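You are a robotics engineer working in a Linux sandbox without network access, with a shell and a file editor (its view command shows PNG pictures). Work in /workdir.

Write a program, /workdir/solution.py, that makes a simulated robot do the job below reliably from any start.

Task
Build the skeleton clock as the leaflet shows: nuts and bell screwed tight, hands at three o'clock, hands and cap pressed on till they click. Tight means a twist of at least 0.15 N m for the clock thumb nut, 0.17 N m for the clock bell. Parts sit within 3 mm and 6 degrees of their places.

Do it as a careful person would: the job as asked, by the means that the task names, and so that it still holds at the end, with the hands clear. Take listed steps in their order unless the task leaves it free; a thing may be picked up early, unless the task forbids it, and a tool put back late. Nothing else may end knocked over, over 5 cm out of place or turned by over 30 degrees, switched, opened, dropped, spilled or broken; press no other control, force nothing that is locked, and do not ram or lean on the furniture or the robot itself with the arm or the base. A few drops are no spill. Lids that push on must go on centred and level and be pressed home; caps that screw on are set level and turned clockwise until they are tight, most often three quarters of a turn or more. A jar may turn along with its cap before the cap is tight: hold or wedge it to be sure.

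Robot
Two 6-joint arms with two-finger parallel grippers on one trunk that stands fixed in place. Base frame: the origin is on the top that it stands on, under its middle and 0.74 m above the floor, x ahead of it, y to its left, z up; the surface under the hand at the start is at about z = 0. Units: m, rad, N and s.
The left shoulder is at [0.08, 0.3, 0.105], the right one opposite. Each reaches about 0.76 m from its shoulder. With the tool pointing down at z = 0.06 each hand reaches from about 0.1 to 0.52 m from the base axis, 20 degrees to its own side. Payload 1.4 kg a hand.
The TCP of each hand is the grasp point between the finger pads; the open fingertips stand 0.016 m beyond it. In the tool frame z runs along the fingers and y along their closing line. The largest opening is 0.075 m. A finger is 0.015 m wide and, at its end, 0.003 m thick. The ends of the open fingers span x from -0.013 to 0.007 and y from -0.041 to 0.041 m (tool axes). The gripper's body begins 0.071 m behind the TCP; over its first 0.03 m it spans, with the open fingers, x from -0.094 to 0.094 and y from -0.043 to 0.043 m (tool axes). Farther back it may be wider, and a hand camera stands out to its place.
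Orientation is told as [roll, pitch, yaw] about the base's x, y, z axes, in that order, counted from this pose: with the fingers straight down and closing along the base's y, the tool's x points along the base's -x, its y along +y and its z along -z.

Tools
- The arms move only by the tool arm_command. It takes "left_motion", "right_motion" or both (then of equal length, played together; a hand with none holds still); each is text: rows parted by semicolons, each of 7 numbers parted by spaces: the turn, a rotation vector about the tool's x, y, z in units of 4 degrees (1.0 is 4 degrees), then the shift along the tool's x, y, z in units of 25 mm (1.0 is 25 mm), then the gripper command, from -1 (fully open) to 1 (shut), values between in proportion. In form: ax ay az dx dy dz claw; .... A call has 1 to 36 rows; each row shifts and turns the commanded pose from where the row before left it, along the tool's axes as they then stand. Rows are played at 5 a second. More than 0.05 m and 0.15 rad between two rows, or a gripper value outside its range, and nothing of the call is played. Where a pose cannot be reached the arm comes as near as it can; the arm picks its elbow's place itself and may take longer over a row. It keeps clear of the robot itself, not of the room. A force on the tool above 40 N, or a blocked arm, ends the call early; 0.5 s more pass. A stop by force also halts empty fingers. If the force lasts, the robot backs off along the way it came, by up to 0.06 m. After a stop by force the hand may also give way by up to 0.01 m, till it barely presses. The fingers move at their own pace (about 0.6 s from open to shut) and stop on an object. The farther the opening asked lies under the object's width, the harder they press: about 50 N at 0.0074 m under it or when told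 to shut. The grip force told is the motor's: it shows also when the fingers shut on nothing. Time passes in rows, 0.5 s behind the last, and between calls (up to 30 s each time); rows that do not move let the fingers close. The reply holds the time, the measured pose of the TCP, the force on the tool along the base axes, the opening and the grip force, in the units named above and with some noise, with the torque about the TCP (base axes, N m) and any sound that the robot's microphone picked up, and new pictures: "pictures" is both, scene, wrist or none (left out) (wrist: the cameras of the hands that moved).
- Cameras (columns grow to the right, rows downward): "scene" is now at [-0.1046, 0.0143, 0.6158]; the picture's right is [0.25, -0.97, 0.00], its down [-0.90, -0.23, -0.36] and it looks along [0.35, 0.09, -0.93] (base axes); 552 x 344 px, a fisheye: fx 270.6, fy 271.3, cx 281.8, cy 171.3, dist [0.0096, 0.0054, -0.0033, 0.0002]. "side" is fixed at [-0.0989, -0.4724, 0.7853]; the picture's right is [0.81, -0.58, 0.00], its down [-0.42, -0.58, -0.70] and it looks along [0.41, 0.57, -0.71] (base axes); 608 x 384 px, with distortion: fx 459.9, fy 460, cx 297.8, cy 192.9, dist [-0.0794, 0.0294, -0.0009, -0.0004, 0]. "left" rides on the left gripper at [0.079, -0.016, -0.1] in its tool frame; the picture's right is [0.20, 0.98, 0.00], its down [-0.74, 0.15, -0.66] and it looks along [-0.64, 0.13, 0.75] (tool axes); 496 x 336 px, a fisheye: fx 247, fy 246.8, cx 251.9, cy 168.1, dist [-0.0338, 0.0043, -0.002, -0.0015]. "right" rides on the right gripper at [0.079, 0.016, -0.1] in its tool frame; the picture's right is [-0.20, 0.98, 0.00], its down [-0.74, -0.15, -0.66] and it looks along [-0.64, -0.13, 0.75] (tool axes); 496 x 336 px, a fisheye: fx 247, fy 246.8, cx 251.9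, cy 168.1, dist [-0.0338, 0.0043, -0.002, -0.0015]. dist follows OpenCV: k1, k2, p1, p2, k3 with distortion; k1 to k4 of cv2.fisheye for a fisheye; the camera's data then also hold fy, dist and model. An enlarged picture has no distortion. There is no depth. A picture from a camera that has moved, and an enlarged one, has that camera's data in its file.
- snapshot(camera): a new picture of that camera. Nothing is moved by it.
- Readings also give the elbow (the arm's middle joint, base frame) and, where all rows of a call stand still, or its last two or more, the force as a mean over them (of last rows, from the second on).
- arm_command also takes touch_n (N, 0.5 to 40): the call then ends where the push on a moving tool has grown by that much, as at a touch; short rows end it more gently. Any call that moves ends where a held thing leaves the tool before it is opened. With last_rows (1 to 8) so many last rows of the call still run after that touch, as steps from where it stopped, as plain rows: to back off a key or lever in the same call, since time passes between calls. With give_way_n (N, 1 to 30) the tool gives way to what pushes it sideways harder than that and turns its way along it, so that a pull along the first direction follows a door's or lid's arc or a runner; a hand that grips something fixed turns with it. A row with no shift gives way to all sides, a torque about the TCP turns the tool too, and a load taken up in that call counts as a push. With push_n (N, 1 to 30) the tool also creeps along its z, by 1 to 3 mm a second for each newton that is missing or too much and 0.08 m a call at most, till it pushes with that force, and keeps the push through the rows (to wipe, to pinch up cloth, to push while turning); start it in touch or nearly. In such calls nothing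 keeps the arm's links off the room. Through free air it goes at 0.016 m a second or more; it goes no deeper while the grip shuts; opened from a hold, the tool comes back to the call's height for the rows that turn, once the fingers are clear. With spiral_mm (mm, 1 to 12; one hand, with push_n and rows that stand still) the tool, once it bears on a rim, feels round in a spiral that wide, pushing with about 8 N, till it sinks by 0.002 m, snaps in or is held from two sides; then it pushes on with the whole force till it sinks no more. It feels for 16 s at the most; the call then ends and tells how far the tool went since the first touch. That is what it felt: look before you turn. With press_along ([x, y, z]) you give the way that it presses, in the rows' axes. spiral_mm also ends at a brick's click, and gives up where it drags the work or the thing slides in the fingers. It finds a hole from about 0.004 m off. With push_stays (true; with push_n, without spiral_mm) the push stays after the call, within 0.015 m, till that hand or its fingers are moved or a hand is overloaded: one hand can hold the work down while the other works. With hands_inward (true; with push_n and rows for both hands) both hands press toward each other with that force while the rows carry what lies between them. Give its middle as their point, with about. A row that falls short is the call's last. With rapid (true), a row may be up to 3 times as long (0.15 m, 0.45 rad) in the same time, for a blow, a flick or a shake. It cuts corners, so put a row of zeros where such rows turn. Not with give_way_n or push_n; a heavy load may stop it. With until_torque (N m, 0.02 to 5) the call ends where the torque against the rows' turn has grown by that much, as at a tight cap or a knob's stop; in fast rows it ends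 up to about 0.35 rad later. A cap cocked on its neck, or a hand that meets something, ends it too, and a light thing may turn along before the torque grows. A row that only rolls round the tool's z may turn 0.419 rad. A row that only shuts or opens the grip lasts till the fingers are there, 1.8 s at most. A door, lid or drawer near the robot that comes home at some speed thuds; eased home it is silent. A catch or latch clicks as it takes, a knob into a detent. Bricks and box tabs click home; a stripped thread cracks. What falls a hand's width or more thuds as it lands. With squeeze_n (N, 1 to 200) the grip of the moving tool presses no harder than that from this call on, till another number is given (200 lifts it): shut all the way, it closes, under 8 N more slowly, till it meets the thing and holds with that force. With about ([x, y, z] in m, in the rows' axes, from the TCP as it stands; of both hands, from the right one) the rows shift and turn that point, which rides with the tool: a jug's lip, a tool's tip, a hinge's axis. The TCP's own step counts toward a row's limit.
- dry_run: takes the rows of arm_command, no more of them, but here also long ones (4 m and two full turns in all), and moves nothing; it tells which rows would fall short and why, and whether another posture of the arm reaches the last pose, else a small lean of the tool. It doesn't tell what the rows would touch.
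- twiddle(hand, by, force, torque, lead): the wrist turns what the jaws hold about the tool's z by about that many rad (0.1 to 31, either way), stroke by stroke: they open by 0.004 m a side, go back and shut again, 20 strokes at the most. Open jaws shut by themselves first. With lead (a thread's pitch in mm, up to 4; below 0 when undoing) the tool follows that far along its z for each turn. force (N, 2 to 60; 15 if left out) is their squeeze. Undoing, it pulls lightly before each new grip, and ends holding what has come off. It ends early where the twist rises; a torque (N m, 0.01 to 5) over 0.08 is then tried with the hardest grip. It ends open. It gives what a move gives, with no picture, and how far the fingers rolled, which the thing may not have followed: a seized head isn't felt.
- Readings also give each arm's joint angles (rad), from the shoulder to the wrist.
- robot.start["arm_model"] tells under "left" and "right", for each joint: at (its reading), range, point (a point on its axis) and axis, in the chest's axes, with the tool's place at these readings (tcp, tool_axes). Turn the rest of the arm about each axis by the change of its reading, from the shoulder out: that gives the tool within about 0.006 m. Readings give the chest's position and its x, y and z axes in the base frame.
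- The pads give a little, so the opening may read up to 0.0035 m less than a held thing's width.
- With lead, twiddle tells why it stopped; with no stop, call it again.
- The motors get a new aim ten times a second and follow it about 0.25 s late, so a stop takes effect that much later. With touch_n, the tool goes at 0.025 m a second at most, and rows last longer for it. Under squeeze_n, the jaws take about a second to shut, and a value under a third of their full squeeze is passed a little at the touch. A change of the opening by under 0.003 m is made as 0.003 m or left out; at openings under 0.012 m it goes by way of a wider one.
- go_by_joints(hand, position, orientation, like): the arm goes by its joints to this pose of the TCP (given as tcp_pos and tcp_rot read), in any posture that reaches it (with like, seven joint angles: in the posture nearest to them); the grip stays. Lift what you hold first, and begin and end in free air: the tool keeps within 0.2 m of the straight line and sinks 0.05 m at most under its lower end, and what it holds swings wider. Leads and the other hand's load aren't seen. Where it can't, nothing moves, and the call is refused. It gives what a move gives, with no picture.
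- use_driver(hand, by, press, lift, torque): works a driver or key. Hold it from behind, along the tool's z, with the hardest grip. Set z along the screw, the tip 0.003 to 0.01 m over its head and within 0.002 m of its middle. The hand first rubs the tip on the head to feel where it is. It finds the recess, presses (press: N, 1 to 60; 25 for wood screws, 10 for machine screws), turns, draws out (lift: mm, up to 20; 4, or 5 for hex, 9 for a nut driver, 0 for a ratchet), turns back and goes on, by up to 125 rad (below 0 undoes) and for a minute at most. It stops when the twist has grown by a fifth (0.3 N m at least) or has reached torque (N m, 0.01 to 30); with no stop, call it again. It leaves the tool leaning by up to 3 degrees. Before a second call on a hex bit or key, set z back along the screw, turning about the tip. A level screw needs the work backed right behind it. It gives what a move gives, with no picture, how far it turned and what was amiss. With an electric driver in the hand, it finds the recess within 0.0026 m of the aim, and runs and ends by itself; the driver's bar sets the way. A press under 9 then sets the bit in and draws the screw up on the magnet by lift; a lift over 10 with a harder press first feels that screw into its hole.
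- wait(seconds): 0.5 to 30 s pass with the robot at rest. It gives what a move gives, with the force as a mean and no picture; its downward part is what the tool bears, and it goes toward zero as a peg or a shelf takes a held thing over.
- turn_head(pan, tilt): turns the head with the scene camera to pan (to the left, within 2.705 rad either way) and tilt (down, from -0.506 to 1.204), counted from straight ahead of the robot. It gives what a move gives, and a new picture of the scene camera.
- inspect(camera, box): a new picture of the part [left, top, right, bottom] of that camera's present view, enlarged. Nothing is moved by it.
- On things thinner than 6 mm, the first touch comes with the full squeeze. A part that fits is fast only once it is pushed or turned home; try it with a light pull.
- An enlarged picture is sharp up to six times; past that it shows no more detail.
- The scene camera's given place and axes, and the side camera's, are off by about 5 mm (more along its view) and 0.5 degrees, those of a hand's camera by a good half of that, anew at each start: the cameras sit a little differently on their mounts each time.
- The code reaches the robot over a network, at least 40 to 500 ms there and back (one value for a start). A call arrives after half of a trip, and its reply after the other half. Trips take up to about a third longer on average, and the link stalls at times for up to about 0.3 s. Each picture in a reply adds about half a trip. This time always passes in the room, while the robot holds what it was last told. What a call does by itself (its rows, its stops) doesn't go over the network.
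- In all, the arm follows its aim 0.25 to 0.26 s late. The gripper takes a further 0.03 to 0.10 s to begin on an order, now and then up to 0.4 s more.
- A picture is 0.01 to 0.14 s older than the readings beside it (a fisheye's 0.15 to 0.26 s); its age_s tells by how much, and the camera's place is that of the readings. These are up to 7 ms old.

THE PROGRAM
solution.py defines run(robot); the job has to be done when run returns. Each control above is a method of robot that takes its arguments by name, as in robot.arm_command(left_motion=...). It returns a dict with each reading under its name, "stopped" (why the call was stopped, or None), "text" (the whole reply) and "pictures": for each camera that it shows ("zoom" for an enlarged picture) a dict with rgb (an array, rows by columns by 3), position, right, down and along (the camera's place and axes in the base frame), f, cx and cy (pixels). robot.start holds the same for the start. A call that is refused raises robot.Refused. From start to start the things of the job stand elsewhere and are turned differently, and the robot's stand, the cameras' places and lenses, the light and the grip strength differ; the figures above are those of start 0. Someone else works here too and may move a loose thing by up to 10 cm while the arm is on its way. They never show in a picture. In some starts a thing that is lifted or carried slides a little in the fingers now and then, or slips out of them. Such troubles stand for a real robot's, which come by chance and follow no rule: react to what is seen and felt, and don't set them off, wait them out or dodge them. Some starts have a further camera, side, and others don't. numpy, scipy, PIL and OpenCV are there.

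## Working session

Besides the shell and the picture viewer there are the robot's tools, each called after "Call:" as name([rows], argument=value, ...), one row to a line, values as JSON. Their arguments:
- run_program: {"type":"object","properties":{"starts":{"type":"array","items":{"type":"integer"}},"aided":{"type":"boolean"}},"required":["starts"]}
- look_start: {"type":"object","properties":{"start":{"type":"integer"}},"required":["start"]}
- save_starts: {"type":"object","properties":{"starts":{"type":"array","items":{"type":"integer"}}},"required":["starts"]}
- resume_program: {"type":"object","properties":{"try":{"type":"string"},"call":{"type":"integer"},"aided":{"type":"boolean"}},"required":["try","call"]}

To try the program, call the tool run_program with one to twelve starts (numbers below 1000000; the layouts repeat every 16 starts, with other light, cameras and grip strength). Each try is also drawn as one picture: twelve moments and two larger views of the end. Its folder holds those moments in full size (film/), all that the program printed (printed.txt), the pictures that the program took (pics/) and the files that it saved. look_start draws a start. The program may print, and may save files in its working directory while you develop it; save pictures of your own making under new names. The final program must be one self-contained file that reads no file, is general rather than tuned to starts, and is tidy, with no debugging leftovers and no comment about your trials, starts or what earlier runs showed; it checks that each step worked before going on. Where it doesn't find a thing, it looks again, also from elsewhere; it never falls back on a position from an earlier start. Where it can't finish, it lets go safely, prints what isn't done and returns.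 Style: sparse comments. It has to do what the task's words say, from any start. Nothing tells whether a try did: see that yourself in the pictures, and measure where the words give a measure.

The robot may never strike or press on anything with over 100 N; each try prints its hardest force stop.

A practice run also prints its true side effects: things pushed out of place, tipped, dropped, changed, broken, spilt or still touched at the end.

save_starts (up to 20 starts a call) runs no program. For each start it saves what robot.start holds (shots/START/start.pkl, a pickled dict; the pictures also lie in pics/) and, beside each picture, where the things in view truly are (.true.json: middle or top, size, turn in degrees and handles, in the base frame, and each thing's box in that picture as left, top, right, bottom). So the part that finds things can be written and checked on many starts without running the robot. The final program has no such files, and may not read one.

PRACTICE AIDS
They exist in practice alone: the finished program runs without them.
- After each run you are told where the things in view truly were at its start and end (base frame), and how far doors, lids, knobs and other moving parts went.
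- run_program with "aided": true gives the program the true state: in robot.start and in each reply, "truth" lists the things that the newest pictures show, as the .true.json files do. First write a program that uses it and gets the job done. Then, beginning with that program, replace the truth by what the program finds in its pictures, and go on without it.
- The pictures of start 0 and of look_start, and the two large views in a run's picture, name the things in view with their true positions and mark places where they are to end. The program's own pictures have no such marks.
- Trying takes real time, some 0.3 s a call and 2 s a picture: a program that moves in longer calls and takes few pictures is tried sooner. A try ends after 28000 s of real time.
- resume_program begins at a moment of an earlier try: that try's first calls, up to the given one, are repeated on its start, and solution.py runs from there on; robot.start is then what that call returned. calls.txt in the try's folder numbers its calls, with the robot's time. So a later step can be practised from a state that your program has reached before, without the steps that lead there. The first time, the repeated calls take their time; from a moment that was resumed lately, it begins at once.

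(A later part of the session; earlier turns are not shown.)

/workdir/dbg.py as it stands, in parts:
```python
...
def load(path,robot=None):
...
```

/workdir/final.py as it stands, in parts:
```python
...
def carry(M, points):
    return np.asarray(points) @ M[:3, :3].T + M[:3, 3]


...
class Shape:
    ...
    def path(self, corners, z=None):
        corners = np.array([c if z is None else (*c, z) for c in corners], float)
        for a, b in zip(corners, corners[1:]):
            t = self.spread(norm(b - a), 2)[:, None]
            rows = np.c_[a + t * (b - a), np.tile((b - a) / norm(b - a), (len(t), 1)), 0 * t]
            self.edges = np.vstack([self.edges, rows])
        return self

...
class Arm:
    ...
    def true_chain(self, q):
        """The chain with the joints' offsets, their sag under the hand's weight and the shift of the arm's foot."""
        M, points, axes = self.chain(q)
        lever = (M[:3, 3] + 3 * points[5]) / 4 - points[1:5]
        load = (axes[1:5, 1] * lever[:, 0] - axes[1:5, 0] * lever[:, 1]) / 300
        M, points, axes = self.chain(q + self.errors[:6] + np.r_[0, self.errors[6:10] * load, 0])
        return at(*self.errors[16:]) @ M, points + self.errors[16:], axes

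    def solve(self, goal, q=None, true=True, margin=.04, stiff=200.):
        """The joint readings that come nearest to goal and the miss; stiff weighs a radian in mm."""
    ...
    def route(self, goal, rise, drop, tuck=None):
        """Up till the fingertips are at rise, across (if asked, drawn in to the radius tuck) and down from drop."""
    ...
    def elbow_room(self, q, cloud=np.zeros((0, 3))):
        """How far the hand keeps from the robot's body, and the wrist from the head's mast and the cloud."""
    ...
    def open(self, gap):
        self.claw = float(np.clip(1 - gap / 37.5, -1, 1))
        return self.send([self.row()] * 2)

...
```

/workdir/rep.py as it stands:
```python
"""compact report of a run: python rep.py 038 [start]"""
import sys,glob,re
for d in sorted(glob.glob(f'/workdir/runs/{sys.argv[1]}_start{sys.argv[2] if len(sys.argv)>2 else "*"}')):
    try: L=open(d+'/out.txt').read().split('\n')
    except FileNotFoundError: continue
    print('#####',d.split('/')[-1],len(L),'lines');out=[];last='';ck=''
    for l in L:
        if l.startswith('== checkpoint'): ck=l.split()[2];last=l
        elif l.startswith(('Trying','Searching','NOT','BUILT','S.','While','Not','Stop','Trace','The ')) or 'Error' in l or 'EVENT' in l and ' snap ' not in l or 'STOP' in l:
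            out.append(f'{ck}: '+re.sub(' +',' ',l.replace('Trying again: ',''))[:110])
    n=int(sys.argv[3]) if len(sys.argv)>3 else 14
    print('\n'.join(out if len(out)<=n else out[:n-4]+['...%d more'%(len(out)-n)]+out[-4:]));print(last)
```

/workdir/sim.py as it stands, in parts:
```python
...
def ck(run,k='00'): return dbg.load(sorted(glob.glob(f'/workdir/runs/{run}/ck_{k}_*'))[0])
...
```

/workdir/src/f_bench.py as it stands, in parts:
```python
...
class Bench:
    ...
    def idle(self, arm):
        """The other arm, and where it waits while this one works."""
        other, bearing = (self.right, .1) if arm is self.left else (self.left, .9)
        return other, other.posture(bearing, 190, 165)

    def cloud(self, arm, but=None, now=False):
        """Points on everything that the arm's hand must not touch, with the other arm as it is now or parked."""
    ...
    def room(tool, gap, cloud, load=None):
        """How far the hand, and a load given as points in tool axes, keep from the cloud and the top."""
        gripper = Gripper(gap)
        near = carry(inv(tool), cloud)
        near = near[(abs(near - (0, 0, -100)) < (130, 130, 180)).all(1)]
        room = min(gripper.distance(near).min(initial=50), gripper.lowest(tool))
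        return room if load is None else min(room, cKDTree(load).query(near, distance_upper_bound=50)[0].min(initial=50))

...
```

Call:
run_program(starts=[80,81,82,83], aided=true)

```text
start 80: the program ran to its end; ended at 2599 s after 1602 calls; force stops 1, the hardest at 40 N; side effects: none; picture: runs/047_start80/film.png
truly, at the start (base frame, m): spring barrel middle [0.433, 0.533, 0.008], turned -98.0 degrees; large brass wheel middle [0.451, 0.261, 0.017], turned -78.0 degrees; copper wheel middle [0.313, 0.51, 0.019], turned 5.0 degrees; steel escape wheel middle [0.487, 0.342, 0.021], turned 39.0 degrees; blue anchor middle [0.357, 0.374, 0.031], turned -57.0 degrees; clock pillar middle [0.568, 0.379, 0.022], turned -91.0 degrees; clock pillar middle [0.123, 0.189, 0.022], turned -168.0 degrees; clock pillar middle [0.301, 0.44, 0.032], turned 16.0 degrees; clock pillar middle [0.325, 0.243, 0.022], turned 53.0 degrees; front plate middle [0.399, -0.049, 0.014], turned -88.0 degrees; enamel clock face middle [0.44, -0.238, 0.015], turned -83.0 degrees; clock thumb nut middle [0.234, -0.008, 0.007], turned -46.0 degrees; clock thumb nut middle [0.255, -0.058, 0.007], turned -97.0 degrees; clock thumb nut middle [0.149, -0.14, 0.007], turned 91.0 degrees; clock thumb nut middle [0.196, -0.174, 0.007], turned 27.0 degrees; short hour hand middle [0.217, -0.106, 0.005], turned -90.0 degrees
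truly, at the end (base frame, m): spring barrel middle [0.252, 0.13, 0.033], turned -7.0 degrees; large brass wheel middle [0.295, 0.13, 0.042], turned 169.0 degrees; copper wheel middle [0.322, 0.103, 0.044], turned -180.0 degrees; steel escape wheel middle [0.344, 0.13, 0.046], turned -98.0 degrees; blue anchor middle [0.367, 0.13, 0.046], turned -90.0 degrees; clock pillar middle [0.23, 0.185, 0.047], turned -139.0 degrees; clock pillar middle [0.38, 0.075, 0.047], turned -168.0 degrees; clock pillar middle [0.23, 0.075, 0.047], turned -119.0 degrees; clock pillar middle [0.38, 0.185, 0.047], turned -22.0 degrees; front plate middle [0.305, 0.131, 0.071], turned -90.0 degrees; enamel clock face middle [0.294, 0.131, 0.075], turned -90.0 degrees; clock thumb nut middle [0.38, 0.075, 0.085], turned 49.0 degrees; clock thumb nut middle [0.38, 0.185, 0.085], turned 100.0 degrees; clock thumb nut middle [0.23, 0.075, 0.085], turned 96.0 degrees; clock thumb nut middle [0.23, 0.185, 0.085], turned -19.0 degrees; short hour hand middle [0.295, 0.119, 0.088], turned -89.0 degrees

start 81: the program ran to its end; ended at 307 s after 164 calls; force stops 0; side effects: none; picture: runs/047_start81/film.png
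truly, at the start (base frame, m): spring barrel middle [0.391, 0.449, 0.018], turned -68.0 degrees; large brass wheel middle [0.473, 0.346, 0.017], turned 117.0 degrees; copper wheel middle [0.5, 0.552, 0.019], turned 25.0 degrees; steel escape wheel middle [0.056, 0.441, 0.021], turned -34.0 degrees; blue anchor middle [0.274, 0.414, 0.031], turned -64.0 degrees; clock pillar middle [0.417, 0.523, 0.032], turned -146.0 degrees; clock pillar middle [0.462, 0.42, 0.022], turned -85.0 degrees; clock pillar middle [0.133, 0.589, 0.022], turned -105.0 degrees; clock pillar middle [0.357, 0.346, 0.032], turned -78.0 degrees; front plate middle [0.405, -0.009, 0.014], turned -80.0 degrees; enamel clock face middle [0.43, -0.199, 0.015], turned -102.0 degrees; clock thumb nut middle [0.159, 0.108, 0.007], turned 180.0 degrees; clock thumb nut middle [0.146, 0.01, 0.007], turned -115.0 degrees; clock thumb nut middle [0.154, -0.037, 0.007], turned 11.0 degrees; clock thumb nut middle [0.24, -0.042, 0.007], turned -111.0 degrees; short hour hand middle [0.236, -0.18, 0.005], turned -76.0 degrees
truly, at the end (base frame, m): spring barrel middle [0.391, 0.449, 0.018], turned -68.0 degrees; large brass wheel middle [0.473, 0.346, 0.017], turned 117.0 degrees; copper wheel middle [0.5, 0.552, 0.019], turned 25.0 degrees; steel escape wheel middle [0.056, 0.441, 0.021], turned -34.0 degrees; blue anchor middle [0.274, 0.414, 0.031], turned -64.0 degrees; clock pillar middle [0.417, 0.523, 0.032], turned -146.0 degrees; clock pillar middle [0.462, 0.42, 0.022], turned -85.0 degrees; clock pillar middle [0.133, 0.589, 0.022], turned -105.0 degrees; clock pillar middle [0.357, 0.346, 0.032], turned -78.0 degrees; front plate middle [0.405, -0.009, 0.014], turned -80.0 degrees;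 enamel clock face middle [0.43, -0.199, 0.015], turned -102.0 degrees; clock thumb nut middle [0.159, 0.108, 0.007], turned 180.0 degrees; clock thumb nut middle [0.146, 0.01, 0.007], turned -115.0 degrees; clock thumb nut middle [0.154, -0.037, 0.007], turned 11.0 degrees; clock thumb nut middle [0.24, -0.042, 0.007], turned -111.0 degrees; short hour hand middle [0.236, -0.18, 0.005], turned -76.0 degrees

start 82: the program ran to its end; ended at 3761 s after 2001 calls; force stops 0; side effects: none; picture: runs/047_start82/film.png
truly, at the start (base frame, m): spring barrel middle [0.358, 0.515, 0.018], turned -60.0 degrees; large brass wheel middle [0.452, 0.653, 0.017], turned 89.0 degrees; copper wheel middle [0.26, 0.367, 0.029], turned 115.0 degrees; steel escape wheel middle [0.375, 0.639, 0.021], turned 96.0 degrees; blue anchor middle [0.342, 0.094, 0.021], turned -132.0 degrees; clock pillar middle [0.444, 0.59, 0.022], turned 1.0 degrees; clock pillar middle [0.454, 0.354, 0.022], turned 88.0 degrees; clock pillar middle [0.463, 0.409, 0.022], turned 108.0 degrees; clock pillar middle [0.452, 0.502, 0.022], turned -134.0 degrees; front plate middle [0.411, 0.049, 0.014], turned -95.0 degrees; enamel clock face middle [0.434, -0.103, 0.015], turned -76.0 degrees; clock thumb nut middle [0.273, 0.062, 0.007], turned 11.0 degrees; clock thumb nut middle [0.182, 0.038, 0.007], turned -171.0 degrees; clock thumb nut middle [0.037, 0.088, 0.007], turned -77.0 degrees; clock thumb nut middle [0.239, 0.012, 0.007], turned -49.0 degrees; short hour hand middle [0.257, -0.079, 0.005], turned -23.0 degrees
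truly, at the end (base frame, m): spring barrel middle [0.252, 0.23, 0.033], turned 104.0 degrees; large brass wheel middle [0.295, 0.23, 0.042], turned 58.0 degrees; copper wheel middle [0.322, 0.203, 0.044], turned 3.0 degrees; steel escape wheel middle [0.344, 0.23, 0.046], turned -9.0 degrees; blue anchor middle [0.368, 0.23, 0.046], turned -90.0 degrees; clock pillar middle [0.23, 0.285, 0.047], turned -59.0 degrees; clock pillar middle [0.38, 0.175, 0.047], turned -1.0 degrees; clock pillar middle [0.379, 0.285, 0.047], turned 32.0 degrees; clock pillar middle [0.23, 0.175, 0.047], turned 153.0 degrees; front plate middle [0.305, 0.231, 0.071], turned -90.0 degrees; enamel clock face middle [0.294, 0.23, 0.075], turned -90.0 degrees; clock thumb nut middle [0.38, 0.285, 0.085], turned -38.0 degrees; clock thumb nut middle [0.23, 0.175, 0.085], turned 165.0 degrees; clock thumb nut middle [0.38, 0.175, 0.085], turned -3.0 degrees; clock thumb nut middle [0.23, 0.285, 0.085], turned -46.0 degrees; short hour hand middle [0.295, 0.219, 0.088], turned -88.0 degrees

start 83: the program ran to its end; ended at 295 s after 179 calls; force stops 0; side effects: none; picture: runs/047_start83/film.png
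truly, at the start (base frame, m): spring barrel middle [0.363, 0.442, 0.018], turned 140.0 degrees; large brass wheel middle [0.446, 0.336, 0.027], turned -58.0 degrees; copper wheel middle [0.158, 0.318, 0.019], turned 79.0 degrees; steel escape wheel middle [0.178, 0.513, 0.021], turned -100.0 degrees; blue anchor middle [0.118, 0.182, 0.021], turned 65.0 degrees; clock pillar middle [0.252, 0.34, 0.032], turned -96.0 degrees; clock pillar middle [0.439, 0.254, 0.022], turned -130.0 degrees; clock pillar middle [0.343, 0.35, 0.032], turned -69.0 degrees; clock pillar middle [0.343, 0.27, 0.008], turned 0.0 degrees; front plate middle [0.356, -0.048, 0.014], turned -94.0 degrees; enamel clock face middle [0.431, -0.261, 0.01], turned -172.0 degrees; clock thumb nut middle [0.22, -0.031, 0.007], turned 130.0 degrees; clock thumb nut middle [0.057, 0.079, 0.007], turned 124.0 degrees; clock thumb nut middle [0.228, -0.196, 0.007], turned -115.0 degrees; clock thumb nut middle [0.116, -0.159, 0.007], turned -32.0 degrees; short hour hand middle [0.212, -0.08, 0.005], turned 12.0 degrees
truly, at the end (base frame, m): spring barrel middle [0.363, 0.442, 0.018], turned 140.0 degrees; large brass wheel middle [0.446, 0.336, 0.027], turned -58.0 degrees; copper wheel middle [0.158, 0.318, 0.019], turned 79.0 degrees; steel escape wheel middle [0.178, 0.513, 0.021], turned -100.0 degrees; blue anchor middle [0.118, 0.182, 0.021], turned 65.0 degrees; clock pillar middle [0.252, 0.34, 0.032], turned -96.0 degrees; clock pillar middle [0.439, 0.254, 0.022], turned -130.0 degrees; clock pillar middle [0.343, 0.35, 0.032], turned -69.0 degrees; clock pillar middle [0.343, 0.27, 0.008], turned 0.0 degrees; front plate middle [0.356, -0.048, 0.014], turned -94.0 degrees; enamel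 clock face middle [0.431, -0.261, 0.01], turned -172.0 degrees; clock thumb nut middle [0.22, -0.031, 0.007], turned 130.0 degrees; clock thumb nut middle [0.057, 0.079, 0.007], turned 124.0 degrees; clock thumb nut middle [0.228, -0.196, 0.007], turned -115.0 degrees; clock thumb nut middle [0.116, -0.159, 0.007], turned -32.0 degrees; short hour hand middle [0.212, -0.08, 0.005], turned 12.0 degrees
```

```bash
cd /workdir && python rep.py 047 '*' 40; tail -12 runs/047_start81/out.txt | cut -c1-220; tail -8 runs/047_start83/out.txt | cut -c1-220
```

```text
##### 047_start80 938 lines
00:  EVENT 210 thud [397. 519. 184.]
00:  EVENT INJECTED drop at row 5 of 43 [396. 509. 165.] None
00:  STOP (0, 0, None) 17.5 q [-0.55 0.52 0.9 1.46 1.57 -0.25] elbow 57.0 tip [399. 511. 167.] goal [ 0.86 -0.07 2
00: injected drop.
04: the anchor is not where it was.
10:  EVENT INJECTED drop at row 5 of 13 [328. 30. 91.] None
10:  STOP (75, 75, None) -1.0 q [0.79 0.47 1.28 1.25 1.62 0.27] elbow 57.0 tip [327. 31. 92.] goal [0.63 0.52 1.19
10: injected drop.
10:  EVENT INJECTED drop at row 7 of 13 [378. 74. 94.] None
10:  STOP (75, 75, None) -1.5 q [0.63 0.43 1.33 1.16 1.61 0.1 ] elbow 57.0 tip [378. 75. 94.] goal [0.64 0.44 1.31
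10: injected drop.
12:  EVENT 800 thud [223. 64. 149.]
12:  EVENT INJECTED drop at row 12 of 20 [226. 70. 130.] None
12:  STOP (75, 130, None) -3.0 q [ 0.98 0.08 1.63 1.28 1.58 -0.08] elbow 57.0 tip [226. 71. 130.] goal [ 0.97 0.08
12: injected drop.
12:  EVENT INJECTED drop at row 5 of 19 [199. 51. 99.] None
12:  STOP (75, 130, None) -1.1 q [ 1.15 0.09 1.74 1.2 1.53 -0.61] elbow 57.0 tip [198. 53. 100.] goal [ 0.97 0.11 
12: injected drop.
13:  EVENT INJECTED drop at row 7 of 16 [101. -10. 77.] None
13:  STOP (75, 75, None) -18.4 q [1.23 0.07 1.9 1.19 1.52 1.74] elbow 57.0 tip [101. -7. 77.] goal [1.23 0.12 2.09
13: injected drop.
13: Searching for the thumb nut.
15:  EVENT 1243 thud stopped in row 6 (left hand): the held thing left the tool; the commanded pose i [159. -8. 16
15:  STOP (130, 130, None) -3.0 q [1.18 0.16 1.49 1.41 1.68 1.4 ] elbow 57.0 tip [165. 2. 142.] goal [0.61 0.08 1.
15: stopped in row 6 (left hand): the held thing left the tool; the commanded pose is now the measured one.
15:  EVENT INJECTED drop at row 6 of 15 [223. 39. 136.] None
15:  STOP (130, 75, None) -0.3 q [ 1.08 0.18 1.5 1.3 1.65 -0.01] elbow 57.0 tip [224. 39. 136.] goal [ 0.69 0.08 1
15: injected drop.
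15:  EVENT INJECTED drop at row 4 of 15 [161. -7. 140.] None
15:  STOP (130, 75, None) -0.4 q [1.32 0.22 1.42 1.32 1.72 0.29] elbow 57.0 tip [161. -5. 141.] goal [ 0.69 0.07 1
15: injected drop.
16:  EVENT 1428 None stopped in row 1 (left hand): the force on the tool passed its limit at 40 N (th [298. 124. 1
18: there is no way to take the cap.
18: the cap lies otherwise than it seemed.
19: BUILT
== checkpoint 19 1601 t=2594 cpu=608
##### 047_start81 25 lines
: While withdrawing: there is no clear way.
: Traceback (most recent call last):
: S.Trouble: there is no clear way

##### 047_start82 1059 lines
00:  EVENT INJECTED drop at row 4 of 47 [355. 516. 155.] None
00:  STOP (0, 0, None) 12.0 q [-0.5 0.3 1.31 1.49 1.59 -1.46] elbow 57.0 tip [352. 516. 154.] goal [ 0.57 -0.23 2.
00: injected drop.
01: something is in the way by the brass wheel.
02:  EVENT 323 thud [314. 264. 159.]
02:  EVENT INJECTED drop at row 6 of 17 [322. 267. 144.] None
02:  STOP (75, 130, None) -0.7 q [ 0.21 0.04 1.64 1.42 1.52 -0.59] elbow 57.0 tip [320. 266. 145.] goal [ 0.36 0.1
02: injected drop.
02:  EVENT INJECTED drop at row 4 of 23 [269. 310. 159.] None
02:  STOP (130, 130, None) -3.0 q [-0.08 -0.19 1.78 1.44 1.45 -0.21] elbow 57.0 tip [269. 307. 159.] goal [0.9 0.3
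02: injected drop.
02: the copper wheel is not where it was.
02:  EVENT 452 thud [220. 46. 172.]
02:  EVENT INJECTED drop at row 20 of 60 [228. 47. 156.] None
02:  STOP (135, 135, 300) -17.1 q [ 1. 0.26 1.34 1.5 1.56 -0.02] elbow 57.0 tip [229. 48. 157.] goal [-0.95 0.06 2
02: injected drop.
02: Searching for the copper wheel.
02: Searching for the copper wheel.
02:  EVENT INJECTED drop at row 6 of 23 [ 205. -104. 59.] None
02:  STOP (75, 75, None) -3.0 q [ 0.89 -0.32 2.3 0.87 1.67 0.88] elbow 57.0 tip [ 202. -102. 60.] goal [0.79 0.06 
02: injected drop.
02:  EVENT INJECTED drop at row 5 of 22 [198. 38. 97.] None
02:  STOP (75, 75, None) -0.6 q [ 1.12 0.19 1.66 1.24 1.53 -0.28] elbow 57.0 tip [198. 40. 96.] goal [0.33 0.16 1.
02: injected drop.
02: Searching for the copper wheel.
11:  EVENT 1188 None stopped in row 5 (left hand): the held thing left the tool; the commanded pose i [186. 37. 50
11: the thumb nut has slipped from the fingers.
11:  EVENT 1218 thud stopped in row 6 (left hand): the held thing left the tool; the commanded pose i [312. 108. 1
11:  STOP (130, 75, None) -0.5 q [0.63 0.31 1.41 1.39 1.57 0.19] elbow 57.0 tip [321. 109. 124.] goal [0.04 0.31 1
11: stopped in row 6 (left hand): the held thing left the tool; the commanded pose is now the measured one.
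11:  EVENT INJECTED drop at row 6 of 25 [311. 74. 91.] None
11:  STOP (75, 130, None) -2.8 q [ 0.79 0.33 1.5 1.27 1.5 -0.59] elbow 57.0 tip [310. 74. 92.] goal [0.04 0.3 1.52
11: injected drop.
11:  EVENT 1289 None stopped in row 5 (left hand): the held thing left the tool; the commanded pose i [285. 53. 10
11:  STOP (75, 130, None) -3.0 q [0.78 0.33 1.51 1.25 1.63 0.63] elbow 57.0 tip [295. 54. 89.] goal [ 0.08 0.25 1.
11: stopped in row 5 (left hand): the held thing left the tool; the commanded pose is now the measured one.
...21 more
17: RuntimeError: call limit
17: Traceback (most recent call last):
17:  if R.n>limit: raise RuntimeError('call limit')
17: RuntimeError: call limit
== checkpoint 17 1991 t=3745 cpu=770
##### 047_start83 28 lines
: While withdrawing: there is no clear way.
: Traceback (most recent call last):
: S.Trouble: there is no clear way

    if b.base is None: b.survey();dbg.things(b);dbg.save(b,'00')
                       ~~~~~~~~^^
  File "S", line 1399, in survey
  File "S", line 1332, in confirm
  File "S", line 1332, in <genexpr>
  File "S", line 1312, in examine
  File "S", line 1165, in use
  File "/workdir/dbg.py", line 47, in go2
    try: return go(self,arm,goal,load,**k)
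                ~~^^^^^^^^^^^^^^^^^^^^^^^^
  File "S", line 1147, in go
S.Trouble: there is no clear way
  File "S", line 1332, in <genexpr>
  File "S", line 1312, in examine
  File "S", line 1165, in use
  File "/workdir/dbg.py", line 47, in go2
    try: return go(self,arm,goal,load,**k)
                ~~^^^^^^^^^^^^^^^^^^^^^^^^
  File "S", line 1147, in go
S.Trouble: there is no clear way
```

```bash
cd /workdir && for s in 81 83; do head -16 runs/047_start$s/out.txt | cut -c1-200; tail -22 runs/047_start$s/calls.txt | cut -c1-150; done; python rep.py 047 82 70 | grep -v STOP | grep -v 'injected drop\.' | tail -22
```

```text
overlook 0.84 [287.5 175.9  25.4] -0.5
overlook 0.80 [527.8 155.   -2.6] -1.04
calibrated left 9 spread 0.82 tips 0.98 [ 0.4 -0.5  0.  -0.   0.2  1.9  0.   0.2  1.1  0.4  0.3 -0.5  0.3 -0.  -0.4  0.2 -0.5 -0.1 -0.5] [-7.  -2.  -2.4]
overlook 0.91 [386.8 -15.6  11.2] 9.94
   0114_plate front  0.80/736 [0.8 -0.4 2.2 -0.7 -0.1 0.2] tilt1
calibrated right 7 spread 0.87 tips 0.96 [-0.1 -0.7  0.1  0.3 -0.1  0.   0.4  0.   0.2  0.1 -0.2 -0.6 -1.3  0.1  0.3  0.9 -0.4 -0.2 -0.7] [-5.9 -2.7 -3.5]
While withdrawing: there is no clear way.
Traceback (most recent call last):
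  File "/workdir/xrun.py", line 6, in go
    try: fn(S,R,dbg.load('/workdir/runs/'+ck) if ck else S.Builder(R))
         ~~^^^^^^^^^^^^^^^^^^^^^^^^^^^^^^^^^^^^^^^^^^^^^^^^^^^^^^^^^^^
  File "solution.py", line 8, in main
    if b.base is None: b.survey();dbg.things(b);dbg.save(b,'00')
                       ~~~~~~~~^^
  File "S", line 1399, in survey
  File "S", line 1332, in confirm
143 271.5 s arm_command
144 271.9 s inspect
145 275.1 s arm_command
146 275.4 s inspect
147 278.6 s arm_command
148 279.0 s inspect
149 282.8 s arm_command
150 283.2 s inspect
151 286.6 s arm_command
152 287.0 s inspect
153 287.7 s dry_run
154 292.1 s arm_command
155 292.5 s inspect
156 293.6 s dry_run
157 297.5 s arm_command
158 297.9 s inspect
159 299.0 s dry_run
160 302.6 s arm_command
161 303.1 s inspect
162 304.1 s dry_run
163 306.6 s arm_command
164 307.0 s inspect
overlook 0.81 [289.2 128.4  30.9] -0.3
overlook 0.69 [521.5  63.5   2.2] 2.83
calibrated left 9 spread 0.74 tips 0.97 [-0.3 -0.5 -0.  -0.2 -0.8  1.6  0.2  0.2  1.1  0.3 -0.6 -0.3 -0.4  0.2  0.3 -0.9 -0.6  0.1 -0.4] [-7.8  1.9 -2.1]
overlook 0.86 [339.9 -49.8  18.6] -4.69
   0104_plate front  0.76/736 [0.6 0.7 1.6 -0.1 -0.1 0.1] tilt0
calibrated right 7 spread 0.88 tips 0.97 [ 0.   0.  -0.2  0.3  0.5 -1.4  0.1 -0.   0.8  0.2 -0.4  0.  -1.4 -0.1  0.9 -0.9 -0.5  0.2 -0.1] [-6.9  2.3 -0.5]
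   no go: there is no clear way
   no go: there is no clear way
   no go: there is no clear way
While withdrawing: there is no clear way.
Traceback (most recent call last):
  File "/workdir/xrun.py", line 6, in go
    try: fn(S,R,dbg.load('/workdir/runs/'+ck) if ck else S.Builder(R))
         ~~^^^^^^^^^^^^^^^^^^^^^^^^^^^^^^^^^^^^^^^^^^^^^^^^^^^^^^^^^^^
  File "solution.py", line 8, in main
    if b.base is None: b.survey();dbg.things(b);dbg.save(b,'00')
158 256.2 s arm_command
159 256.3 s inspect
160 256.7 s dry_run
161 256.9 s dry_run
162 257.9 s dry_run
163 258.0 s dry_run
164 258.2 s dry_run
165 258.5 s dry_run
166 262.1 s arm_command
167 262.2 s inspect
168 292.4 s dry_run
169 292.6 s dry_run
170 292.7 s dry_run
171 292.9 s dry_run
172 293.0 s dry_run
173 293.1 s dry_run
174 294.3 s dry_run
175 294.4 s dry_run
176 294.6 s dry_run
177 294.7 s dry_run
178 294.9 s dry_run
179 295.0 s dry_run
11:  EVENT 1289 None stopped in row 5 (left hand): the held thing left the tool; the commanded pose i [285. 53. 10
11: stopped in row 5 (left hand): the held thing left the tool; the commanded pose is now the measured one.
13: Searching for the thumb nut.
13:  EVENT INJECTED drop at row 4 of 31 [222. -13. 81.] None
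13:  EVENT INJECTED drop at row 9 of 31 [181. -14. 70.] None
14: something is in the way by the bell.
14:  EVENT INJECTED drop at row 6 of 16 [524. 356. 114.] None
14: there is no way to take the bell.
14: there is no way to take the bell.
14: there is no way to take the bell.
14: something is in the way by the bell.
14: there is no way to take the bell.
14: something is in the way by the bell.
14: there is no way to take the bell.
15: something is in the way by the dial.
17: Traceback (most recent call last):
17:  if R.n>limit: raise RuntimeError('call limit')
17: RuntimeError: call limit
17: Traceback (most recent call last):
17:  if R.n>limit: raise RuntimeError('call limit')
17: RuntimeError: call limit
== checkpoint 17 1991 t=3745 cpu=770
```

View /workdir/runs/047_start81/film.png

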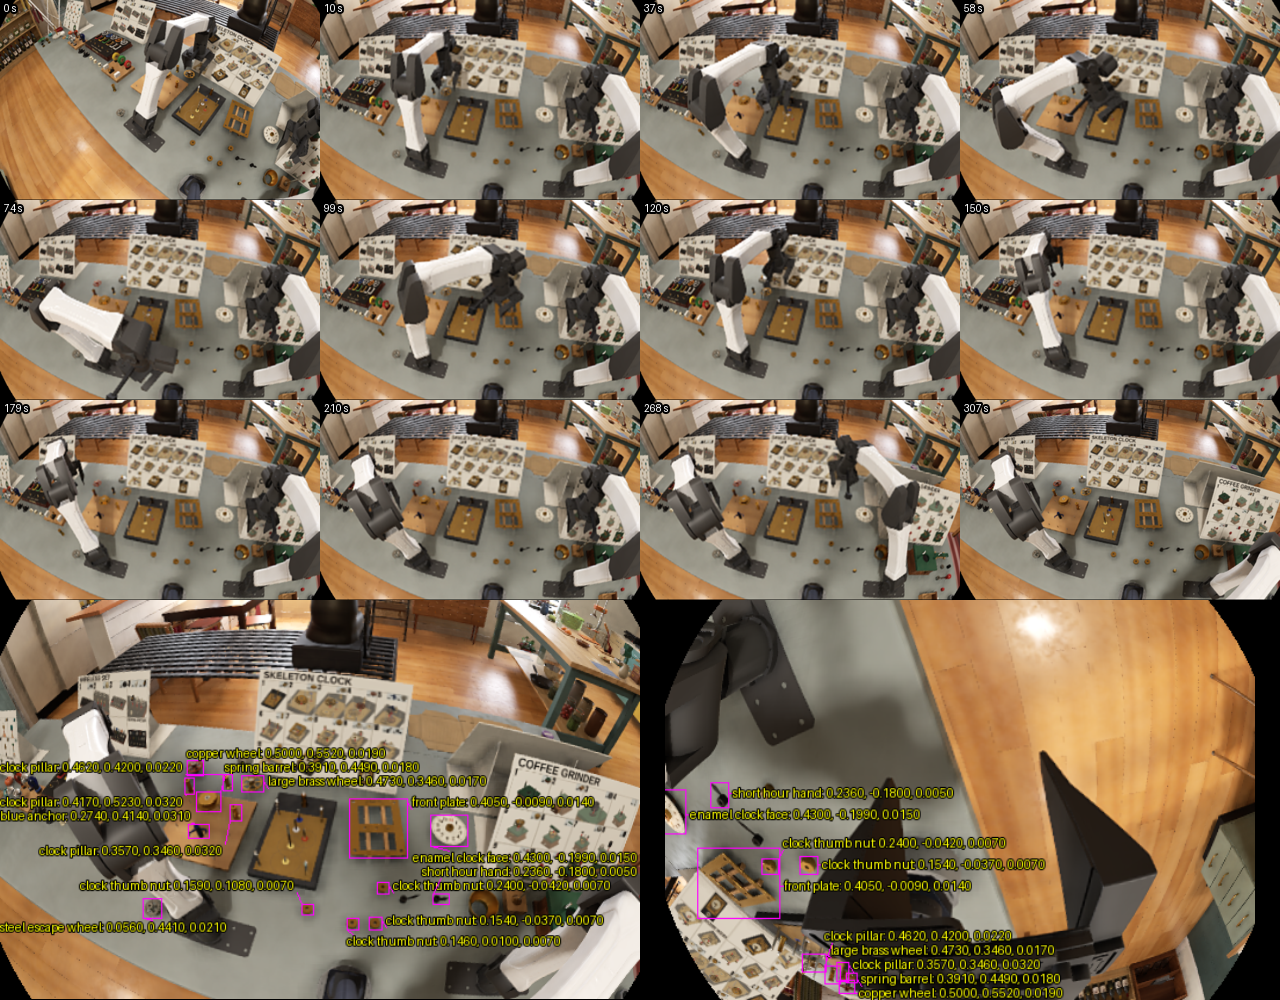

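```bash
cd /workdir && export OMP_NUM_THREADS=1 OPENBLAS_NUM_THREADS=1; cat > a7.py <<'E'
import sim,pickle,numpy as np
S=sim.S
for run in '047_start81','047_start83':
    L=[e for e in pickle.load(open(f'runs/{run}/fits.pkl','rb')) if e['name']=='tile']
    b=sim.ck('047_start80');arm=b.right
    for e in L[-6:]:
        q,m=arm.solve(e['tool']);print(run,e['spot'].round(),S.carry(e['tool'],(0,0,16)).round(),q.round(2),round(m,1),'elbow',round(arm.elbow_room(q)))
    arm.q=q;arm.gap=75;b.left.q=b.left.solve(b.idle(b.right)[1])[0];b.things=[]
    goal=b.idle(b.left)[1];cloud=b.cloud(arm,None,True)
    for rise, drop, tuck in ((75, 75, None), (130, 130, None), (135, 135, 300), (130, 75, 280),(150, 150, 200), (75, 75, 260)):
        legs=arm.route(goal,rise,drop,tuck);path=[arm.q,*sum(legs,[])]
        r=[b.room(arm.true_chain(q)[0],75,cloud) for q in path];e=[arm.elbow_room(q,cloud) for q in path]
        print(rise,drop,tuck,len(path),'room',np.round(min(r)),np.argmin(r),S.carry(arm.true_chain(path[np.argmin(r)])[0],(0,0,16)).round(),'elbow',np.round(min(e)),np.argmin(e))
E
python a7.py
```

```text
047_start81 [471. -51.  15.] [411. -87. 129.] [0.55 0.3  1.43 0.99 1.59 0.  ] 0.0 elbow 57
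047_start81 [545. -96.  15.] [ 482. -123.  130.] [0.4  0.48 1.17 1.05 1.59 0.  ] 0.0 elbow 57
047_start81 [  65. -122.   15.] [  67. -111.  104.] [ 1.51 -0.08  1.93  1.36  1.58 -0.01] 0.0 elbow 22
047_start81 [  34. -182.   15.] [ 42. -87. 105.] [ 1.41 -0.14  1.98  1.34  1.54  1.15] 0.0 elbow 30
047_start81 [ -10. -136.   15.] [ -24. -155.  140.] [ 1.94 -0.35  1.98  1.46  1.64  0.79] 0.0 elbow 36
047_start81 [ -26. -211.   15.] [-114. -177.  104.] [ 2.32 -0.1   1.95  1.35  1.55  0.81] 0.0 elbow 51
75 75 None 46 room 49.0 45 [ 245. -284.  155.] elbow -14.0 7
130 130 None 48 room 49.0 47 [ 245. -284.  155.] elbow -9.0 13
135 135 300 58 room -4.0 48 [ 352. -271.  135.] elbow -37.0 10
130 75 280 56 room -4.0 48 [ 321. -275.  135.] elbow -32.0 9
150 150 200 52 room 49.0 51 [ 245. -284.  155.] elbow -6.0 10
75 75 260 52 room -7.0 45 [ 312. -276.   75.] elbow -31.0 7
047_start83 [ 173. -111.   15.] [ 158. -130.  137.] [ 1.04 -0.18  1.87  1.38  1.59  0.02] 0.0 elbow 57
047_start83 [323. -82.  15.] [305. -97. 138.] [0.7  0.29 1.37 1.4  1.59 0.02] 0.0 elbow 57
047_start83 [   8. -170.   15.] [  24. -141.   75.] [1.52 0.07 2.01 1.41 1.46 0.37] 0.0 elbow 12
047_start83 [  23. -155.   15.] [  44. -130.   75.] [1.4  0.1  1.98 1.41 1.45 0.38] 0.0 elbow 33
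047_start83 [  37. -215.   15.] [  35. -119.  106.] [ 1.41 -0.26  2.07  1.37  1.53  1.13] 0.0 elbow 48
047_start83 [  -8. -230.   15.] [ -99. -199.  105.] [ 2.33 -0.19  2.03  1.37  1.54  0.83] 0.0 elbow 57
75 75 None 46 room 49.0 45 [ 245. -284.  155.] elbow 5.0 12
130 130 None 48 room 49.0 47 [ 245. -284.  155.] elbow 8.0 14
135 135 300 58 room -4.0 48 [ 352. -271.  135.] elbow -24.0 13
130 75 280 56 room -4.0 48 [ 321. -275.  135.] elbow -24.0 13
150 150 200 52 room 49.0 51 [ 245. -284.  155.] elbow 7.0 16
75 75 260 52 room -7.0 45 [ 312. -276.   75.] elbow -24.0 12
```

```bash
cd /workdir && f=runs/047_start80/out.txt; awk '/checkpoint 16/,/checkpoint 17/' $f | cut -c1-170 | tail -32; awk '/checkpoint 18/,/checkpoint 19/' $f | cut -c1-170 | grep -v 'base\|miss\|hold' | head -30
```

```text
   1397_hold hour h 0.85/149 [0.1 -0.0 0.0 -0.2 0.0 -0.0] tilt1
   1398_base  0.70/1935 [-0.8 -0.3 -0.5 -0.3 -0.0 -0.2] tilt0
   1398_hold hour h 0.86/150 [-0.1 0.2 -0.7 0.1 -0.1 0.1] tilt0
   miss [-1.21  0.5  39.11] [ 0.    0.76 -0.32]
   1400_base  0.71/1860 [-0.8 -0.3 -0.6 -0.4 -0.1 -0.3] tilt0
   1400_hold hour h 0.88/151 [-0.1 0.1 -0.1 0.1 -0.2 -0.2] tilt1
   miss [ 0.8  -0.83 31.42] [ 0.11 -0.1   0.96]
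   1402_base  0.70/1885 [-0.9 -0.1 -0.7 -0.4 -0.1 -0.3] tilt0
   1402_hold hour h 0.91/151 [-0.0 0.0 -0.1 0.2 0.0 0.0] tilt0
   miss [-0.19  0.64 31.8 ] [0.28 0.35 0.19]
   1404_base  0.71/1863 [-1.1 -0.3 -0.7 -0.4 -0.1 -0.3] tilt0
   1404_hold hour h 0.87/151 [-0.0 0.0 -0.1 -0.2 -0.1 -0.0] tilt1
   miss [ 0.05  0.45 30.98] [-0.28 -0.28 -0.39]
   1406_base  0.71/1823 [-1.6 -0.7 -1.0 -0.3 -0.0 -0.3] tilt0
   1406_hold hour h 0.84/151 [-0.0 0.1 -0.1 0.2 -0.1 -0.0] tilt1
   miss [ 0.69  0.63 20.68] [-0.03 -0.71 -0.33]
   1406 entered 8.3 tip [289.3 124.9 107.2] lag [-0.5 -0.5 -0.5] F [1.1 -0.7 1.8] M [0.03 0.05 -0.02] gap 14.8 
   1409_base  0.70/1659 [-2.4 -0.9 -1.1 -0.1 0.0 -0.6] tilt0
   1409_hold hour h 0.78/150 [0.0 -0.2 0.2 -0.5 0.4 0.3] tilt1
   miss [0.77 0.11 0.74] [-0.6  -0.33  0.7 ]
   TRUE 1411 rt hour hand [295 119  90] tilt 0 yaw -89.0
   1413_base  0.71/1860 [-1.4 0.5 -0.5 -0.2 -0.0 -0.3] tilt0
   1414_seated hour h 0.79/207 [0.6 0.2 0.9 -0.5 0.3 0.8] tilt1
   1417_locate hour h 0.74/206 [0.5 0.3 1.9 0.6 -0.2 -0.1] tilt0
   1419_locate hour h 0.74/206 [-0.4 0.3 -0.5 -0.1 0.1 -0.3] tilt0
   1424 pressed 10 None tip [294.6 126.1 93.2] lag [-0.7 -0.1 -1.3] F [1.7 -1.0 11.5] M [0.11 0.22 0.01] gap 7.8 
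   EVENT 1425 snap  [296. 122. 111.]
   1425 pressed 15 snap tip [294.9 125.7 91.9] lag [-0.4 0.0 -2.6] F [1.2 -0.8 15.6] M [0.05 0.20 0.01] gap 7.8 
   EVENT 1428 None stopped in row 1 (left hand): the force on the tool passed its limit at 40 N (th [298. 124. 112.]
   1430_base  0.65/1872 [-0.5 -0.9 0.2 -0.3 -0.3 -0.2] tilt0
   1431_seated hour h 0.72/205 [0.2 0.3 0.9 -0.1 0.2 0.5] tilt0
== checkpoint 17 1431 t=2305 cpu=530
== checkpoint 18 1509 t=2414 cpu=542
plan cap [ 114. -257.   11.] 0.76 tilt 0 merit 0.0
   1514_examine cap 0.85/0 [0.9 2.4 -0.8 -0.1 0.6 0.0] tilt0
   1514_examine cap 0.85/0 [0.9 2.4 -0.8 -0.1 0.6 0.0] tilt0
Trying again: there is no way to take the cap.
plan cap [ 115. -255.   10.] 0.85 tilt 0 merit 0.0
   bare [100. -10.   0.] 613 0.0
pick right cap [ 115. -255.   10.] tilt 0 waist 0 lean -0.20 merit 0.15
   1525_locate cap 0.89/110 [1.9 -2.1 -2.7 -7.0 -15.7 0.0] tilt17
   1530_examine cap 0.84/0 [-0.6 1.8 5.0 -1.1 17.1 -44.4] tilt2
   1530_examine cap 0.84/0 [-0.6 1.8 5.0 -1.1 17.1 -44.4] tilt2
Trying again: the cap lies otherwise than it seemed.
plan cap [ 115. -254.   12.] 0.84 tilt 2 merit 0.0
   bare [100. -10.   0.] 613 0.0
pick right cap [ 115. -254.   12.] tilt 2 waist 0 lean -0.60 merit 0.42
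   1537_locate cap 0.84/118 [-0.8 -1.7 -0.2 1.7 1.2 -0.0] tilt0
   1541_locate cap 0.85/108 [0.6 0.3 0.8 -2.0 -2.1 -0.0] tilt3
   1546_locate cap 0.94/100 [0.2 -0.4 -0.0 -3.1 -2.8 -0.0] tilt7
   1548 shut tip [111.9 -255.1 9.3] lag [0.1 -1.5 0.4] F [-2.1 -1.4 1.5] M [0.10 -0.04 -0.04] gap 12.5 
put [100. -10.   0.] tilt 0 lean -0.59 merit 0.81
   1555 set down tip [97.1 -7.1 11.3] lag [0.0 0.0 0.0] F [-1.5 -1.7 -1.0] M [0.08 0.05 0.01] gap 12.5 stopped in row 3 (right hand): the force
   1558_locate cap 0.88/117 [0.9 1.2 -0.4 0.7 -0.3 -0.0] tilt0
plan cap [101.  -9.  13.] 1.0 tilt 0 merit 0.67
pick left cap [101.  -9.  13.] tilt 0 waist 0 lean 0.10 merit 0.82
   1563_locate cap 0.82/114 [3.1 0.4 -2.0 -0.0 -0.0 0.0] tilt0
   1567_locate cap 0.78/124 [-0.5 -0.5 -0.9 -2.7 -1.8 -0.0] tilt3
   1572_locate cap 0.81/123 [0.0 -0.9 2.1 2.7 1.7 0.0] tilt0
   1574 shut tip [100.8 -12.4 6.2] lag [-2.0 -3.2 -8.3] F [0.1 4.3 0.1] M [-0.03 0.10 -0.06] gap 12.5 
   1596 entered 7.9 tip [291.5 128.3 107.0] lag [-4.8 -2.2 -6.2] F [0.8 -1.7 3.8] M [0.08 0.04 0.09] gap 12.5 
   EVENT 1597 snap  [292. 124. 123.]
```

```bash
cd /workdir && f=runs/047_start82/out.txt; grep -B7 'in the way by' $f | cut -c1-170; awk '/checkpoint 14/,/checkpoint 15/' $f | cut -c1-150 | grep -v 'base\|miss\|hold\|locate\|examine\|bare' | head -50
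```

```text
   0258_seated barrel 0.85/311 [-0.4 0.2 0.7 -0.3 -0.0 -0.0] tilt1
== checkpoint 01 258 t=511 cpu=105
plan brass wheel [459. 659.  20.] 1.01 tilt 1 merit 0.48
pick left brass wheel [459. 659.  20.] tilt 1 waist 0 lean 0.40 merit 0.78
   0262_locate brass  0.77/320 [1.6 -1.7 2.1 -0.3 0.0 0.0] tilt0
   0266_locate brass  0.80/306 [-0.0 -0.1 -0.4 0.1 0.0 0.0] tilt1
   272 blocked tip [461.5 658.7 33.5] lag [-0.0 -0.0 -0.0] F [-7.1 -6.3 -1.1] M [-0.05 0.04 0.00] gap 29.0 stopped in row 3 (left hand): the force 
Trying again: something is in the way by the brass wheel.
--
   1637_seated thumb  0.91/149 [0.1 -0.4 -0.4 -0.0 -0.1 0.0] tilt0
== checkpoint 14 1637 t=3069 cpu=628
plan bell [548. 509.  22.] 0.92 tilt 1 merit 0.57
pick left bell [548. 509.  22.] tilt 1 waist 0 lean 0.40 merit 0.95
   1640_locate bell 0.81/383 [1.1 -1.1 0.6 -0.2 -0.1 -0.0] tilt0
   1644_locate bell 0.82/376 [-0.3 0.1 -0.4 0.1 0.1 0.0] tilt1
   1651 blocked tip [547.0 507.5 29.3] lag [0.0 0.0 -0.0] F [5.3 2.9 0.9] M [-0.01 0.05 -0.01] gap 29.0 stopped in row 2 (left hand): the force 
Trying again: something is in the way by the bell.
--
Trying again: there is no way to take the bell.
plan bell [571. 475.  15.] 0.8 tilt 125 merit 0.0
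   bare [265.  95.   0.] 864 0.0
pick left bell [571. 475.  15.] tilt 125 waist 1 lean 0.82 merit 0.25
   1692_locate bell 0.84/333 [2.8 -0.5 0.5 0.1 -0.3 0.0] tilt125
   1696_locate bell 0.87/331 [1.5 0.3 -0.4 0.0 -0.1 -0.0] tilt125
   1704 blocked tip [586.8 475.8 28.5] lag [-0.0 0.0 -0.0] F [-2.4 -1.5 -2.4] M [0.01 -0.11 0.02] gap 65.0 stopped in row 3 (left hand): the force 
Trying again: something is in the way by the bell.
--
Trying again: there is no way to take the bell.
plan bell [589. 504.  15.] 0.79 tilt 124 merit 0.0
   bare [265.  95.   0.] 864 0.0
pick left bell [589. 504.  15.] tilt 124 waist 1 lean 0.90 merit 0.87
   1724_locate bell 0.89/378 [0.8 -1.1 -0.3 0.1 -0.1 -0.0] tilt124
   1728_locate bell 0.88/376 [-1.4 0.1 0.5 -0.1 0.2 0.0] tilt124
   1753 blocked tip [605.5 505.4 20.6] lag [0.0 0.0 0.0] F [-7.4 -3.0 -0.1] M [0.02 0.00 -0.01] gap 65.0 stopped in row 3 (left hand): the force 
Trying again: something is in the way by the bell.
--
   1861_seated bell 0.83/332 [-0.6 0.1 -0.3 0.1 0.7 -0.0] tilt0
== checkpoint 15 1861 t=3531 cpu=741
plan dial [444. -99.  15.] 0.89 tilt 0 merit 0.21
pick left dial [444. -99.  15.] tilt 0 waist 0 lean 0.55 merit 0.74
   1864_locate dial 0.90/488 [-2.0 -0.6 4.5 -0.6 0.3 -0.3] tilt1
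   1868_locate dial 0.90/480 [-0.9 -0.5 0.7 -0.1 0.0 -0.1] tilt1
   1875 blocked tip [441.6 -100.6 30.3] lag [0.0 -0.0 -0.0] F [5.6 -5.3 1.6] M [0.02 0.06 0.01] gap 33.5 stopped in row 3 (left hand): the force 
Trying again: something is in the way by the dial.
== checkpoint 14 1637 t=3069 cpu=628
plan bell [548. 509.  22.] 0.92 tilt 1 merit 0.57
pick left bell [548. 509.  22.] tilt 1 waist 0 lean 0.40 merit 0.95
   1651 blocked tip [547.0 507.5 29.3] lag [0.0 0.0 -0.0] F [5.3 2.9 0.9] M [-0.01 0.05 -0.01] gap 29.0 stopped in row 2 (left hand): the force 
Trying again: something is in the way by the bell.
plan bell [549. 508.  22.] 0.92 tilt 1 merit 0.48
pick left bell [549. 508.  22.] tilt 1 waist 0 lean 0.40 merit 0.79
   1668 shut tip [553.0 508.5 29.8] lag [1.4 1.0 1.0] F [-12.1 -5.3 -0.6] M [0.01 -0.09 -0.13] gap 15.5 
   EVENT INJECTED drop at row 6 of 16 [524. 356. 114.] None
   STOP (75, 75, None) -3.0 q [-0.14  0.52  1.18  1.05  1.45 -0.28] elbow 57.0 tip [526. 357. 114.] goal [ 0.18  0.18  1.66  0.92  1.52 -0.11] least 5
Trying again: injected drop.
plan bell [571. 474.  15.] 0.82 tilt 125 merit 0.0
Trying again: there is no way to take the bell.
plan bell [572. 474.  15.] 0.82 tilt 125 merit 0.0
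Trying again: there is no way to take the bell.
plan bell [572. 475.  15.] 0.82 tilt 125 merit 0.0
nudge bell [571. 475.  15.] merit 0.0 None
Trying again: there is no way to take the bell.
plan bell [571. 475.  15.] 0.8 tilt 125 merit 0.0
pick left bell [571. 475.  15.] tilt 125 waist 1 lean 0.82 merit 0.25
   1704 blocked tip [586.8 475.8 28.5] lag [-0.0 0.0 -0.0] F [-2.4 -1.5 -2.4] M [0.01 -0.11 0.02] gap 65.0 stopped in row 3 (left hand): the force 
Trying again: something is in the way by the bell.
plan bell [573. 471.  15.] 0.8 tilt 125 merit 0.0
nudge bell [572. 474.  15.] merit 24.3 [0.38 0.92 0.  ]
Trying again: there is no way to take the bell.
plan bell [589. 504.  15.] 0.79 tilt 124 merit 0.0
pick left bell [589. 504.  15.] tilt 124 waist 1 lean 0.90 merit 0.87
   1753 blocked tip [605.5 505.4 20.6] lag [0.0 0.0 0.0] F [-7.4 -3.0 -0.1] M [0.02 0.00 -0.01] gap 65.0 stopped in row 3 (left hand): the force 
Trying again: something is in the way by the bell.
plan bell [589. 504.  14.] 0.79 tilt 124 merit 0.0
nudge bell [589. 505.  15.] merit 6.3 [0. 1. 0.]
Trying again: there is no way to take the bell.
plan bell [588. 505.  17.] 0.8 tilt 124 merit 0.0
pick left bell [588. 505.  17.] tilt 124 waist 1 lean 0.90 merit 0.99
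   1812 shut tip [608.5 503.9 20.6] lag [1.6 0.5 0.5] F [-3.2 -1.1 2.0] M [0.04 -0.04 -0.07] gap 50.8 
put [257.  87.  14.] tilt 34 lean -0.67 merit 0.47
   1820 set down tip [261.3 94.6 16.4] lag [0.0 -0.0 0.0] F [-1.5 -0.3 0.1] M [-0.05 0.03 -0.06] gap 50.8 stopped in row 3 (left hand): the force 
plan bell [256.  96.  25.] 0.87 tilt 1 merit 0.85
pick left bell [256.  96.  25.] tilt 1 waist 0 lean 0.18 merit 0.97
   1842 shut tip [257.4 94.3 25.3] lag [0.1 0.5 -1.4] F [2.9 -1.8 1.6] M [-0.03 0.14 -0.04] gap 15.5 
   1855 entered 8.0 tip [434.1 234.9 85.1] lag [-0.7 -1.0 1.1] F [0.6 -0.7 1.6] M [0.08 0.05 0.07] gap 15.5 
   1861_seated bell 0.83/332 [-0.6 0.1 -0.3 0.1 0.7 -0.0] tilt0
== checkpoint 15 1861 t=3531 cpu=741
```

```bash
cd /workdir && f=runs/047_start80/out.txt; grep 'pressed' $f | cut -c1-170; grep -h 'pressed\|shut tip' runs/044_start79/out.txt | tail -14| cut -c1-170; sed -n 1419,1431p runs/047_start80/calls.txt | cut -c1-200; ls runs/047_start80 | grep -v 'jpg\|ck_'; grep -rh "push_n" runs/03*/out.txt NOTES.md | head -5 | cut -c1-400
```

```text
   1424 pressed 10 None tip [294.6 126.1 93.2] lag [-0.7 -0.1 -1.3] F [1.7 -1.0 11.5] M [0.11 0.22 0.01] gap 7.8 
   1425 pressed 15 snap tip [294.9 125.7 91.9] lag [-0.4 0.0 -2.6] F [1.2 -0.8 15.6] M [0.05 0.20 0.01] gap 7.8 
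   1503 pressed 10 snap tip [292.9 126.1 102.3] lag [-0.4 -0.1 -2.0] F [1.8 -1.4 11.7] M [0.16 0.18 -0.01] gap 7.4 
   566 shut tip [371.5 46.0 6.2] lag [-2.3 -1.0 3.5] F [-2.0 3.0 2.7] M [0.11 0.07 0.00] gap 23.8 
   611 shut tip [142.5 82.3 8.1] lag [-1.4 1.0 1.0] F [0.1 -0.9 0.2] M [0.07 0.01 -0.03] gap 22.7 
   735 shut tip [168.0 17.0 9.4] lag [6.3 13.4 -1.5] F [1.1 -3.2 3.4] M [0.07 0.03 0.04] gap 22.7 
   866 shut tip [234.9 37.7 8.3] lag [-4.8 15.5 1.1] F [1.1 -1.0 4.1] M [0.01 0.15 -0.04] gap 22.7 
   985 shut tip [149.4 -50.6 10.9] lag [10.9 4.6 0.2] F [0.4 0.7 1.8] M [0.10 0.03 -0.01] gap 22.7 
   1112 shut tip [402.9 648.3 29.9] lag [-4.0 17.0 4.5] F [3.9 2.4 5.7] M [0.01 0.23 0.09] gap 15.4 
   1218 shut tip [414.6 -148.3 19.2] lag [1.9 -3.1 -2.3] F [-5.7 -3.8 -0.6] M [0.04 -0.01 0.02] gap 18.8 
   1242 shut tip [128.2 5.7 16.9] lag [8.6 -16.3 -1.9] F [-0.5 3.7 1.5] M [-0.09 -0.04 -0.03] gap 19.9 
   1279 shut tip [251.2 -52.7 7.6] lag [-0.7 -0.8 1.3] F [-2.7 4.7 2.6] M [-0.05 -0.07 0.03] gap 14.6 
   1306 pressed 10 None tip [295.2 231.6 93.9] lag [-0.5 -0.1 -0.4] F [1.6 -0.2 11.4] M [0.03 0.02 0.04] gap 7.3 
   1307 pressed 15 None tip [295.2 231.9 93.2] lag [-0.6 -0.4 -1.1] F [2.7 -0.6 15.8] M [0.10 0.15 -0.02] gap 7.3 
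   1308 pressed 20 snap tip [295.4 231.8 92.2] lag [-0.6 -0.4 -2.1] F [2.4 -0.3 20.0] M [0.13 0.16 0.02] gap 7.3 
   1324 shut tip [215.8 80.7 4.4] lag [-1.8 -2.0 -6.8] F [2.6 -2.9 3.2] M [0.10 -0.03 0.04] gap 14.3 
   1359 shut tip [186.9 -57.8 8.7] lag [2.1 -0.8 -6.4] F [0.8 -0.3 2.3] M [0.05 -0.07 -0.04] gap 12.9 
1419 2288.7 s inspect
1420 2290.9 s arm_command
1421 2292.1 s arm_command
1422 2293.7 s arm_command
1423 2294.9 s arm_command
1424 2297.4 s arm_command
1425 2300.0 s arm_command
1426 2301.4 s arm_command
1427 2302.2 s arm_command
1428 2302.9 s arm_command
1429 2304.7 s arm_command
1430 2304.8 s inspect
1431 2305.7 s inspect
calls.txt
film
film.png
fits.pkl
out.txt
pics
printed.txt
solution.py
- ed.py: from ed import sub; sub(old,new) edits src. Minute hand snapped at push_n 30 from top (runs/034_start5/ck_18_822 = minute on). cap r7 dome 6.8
```

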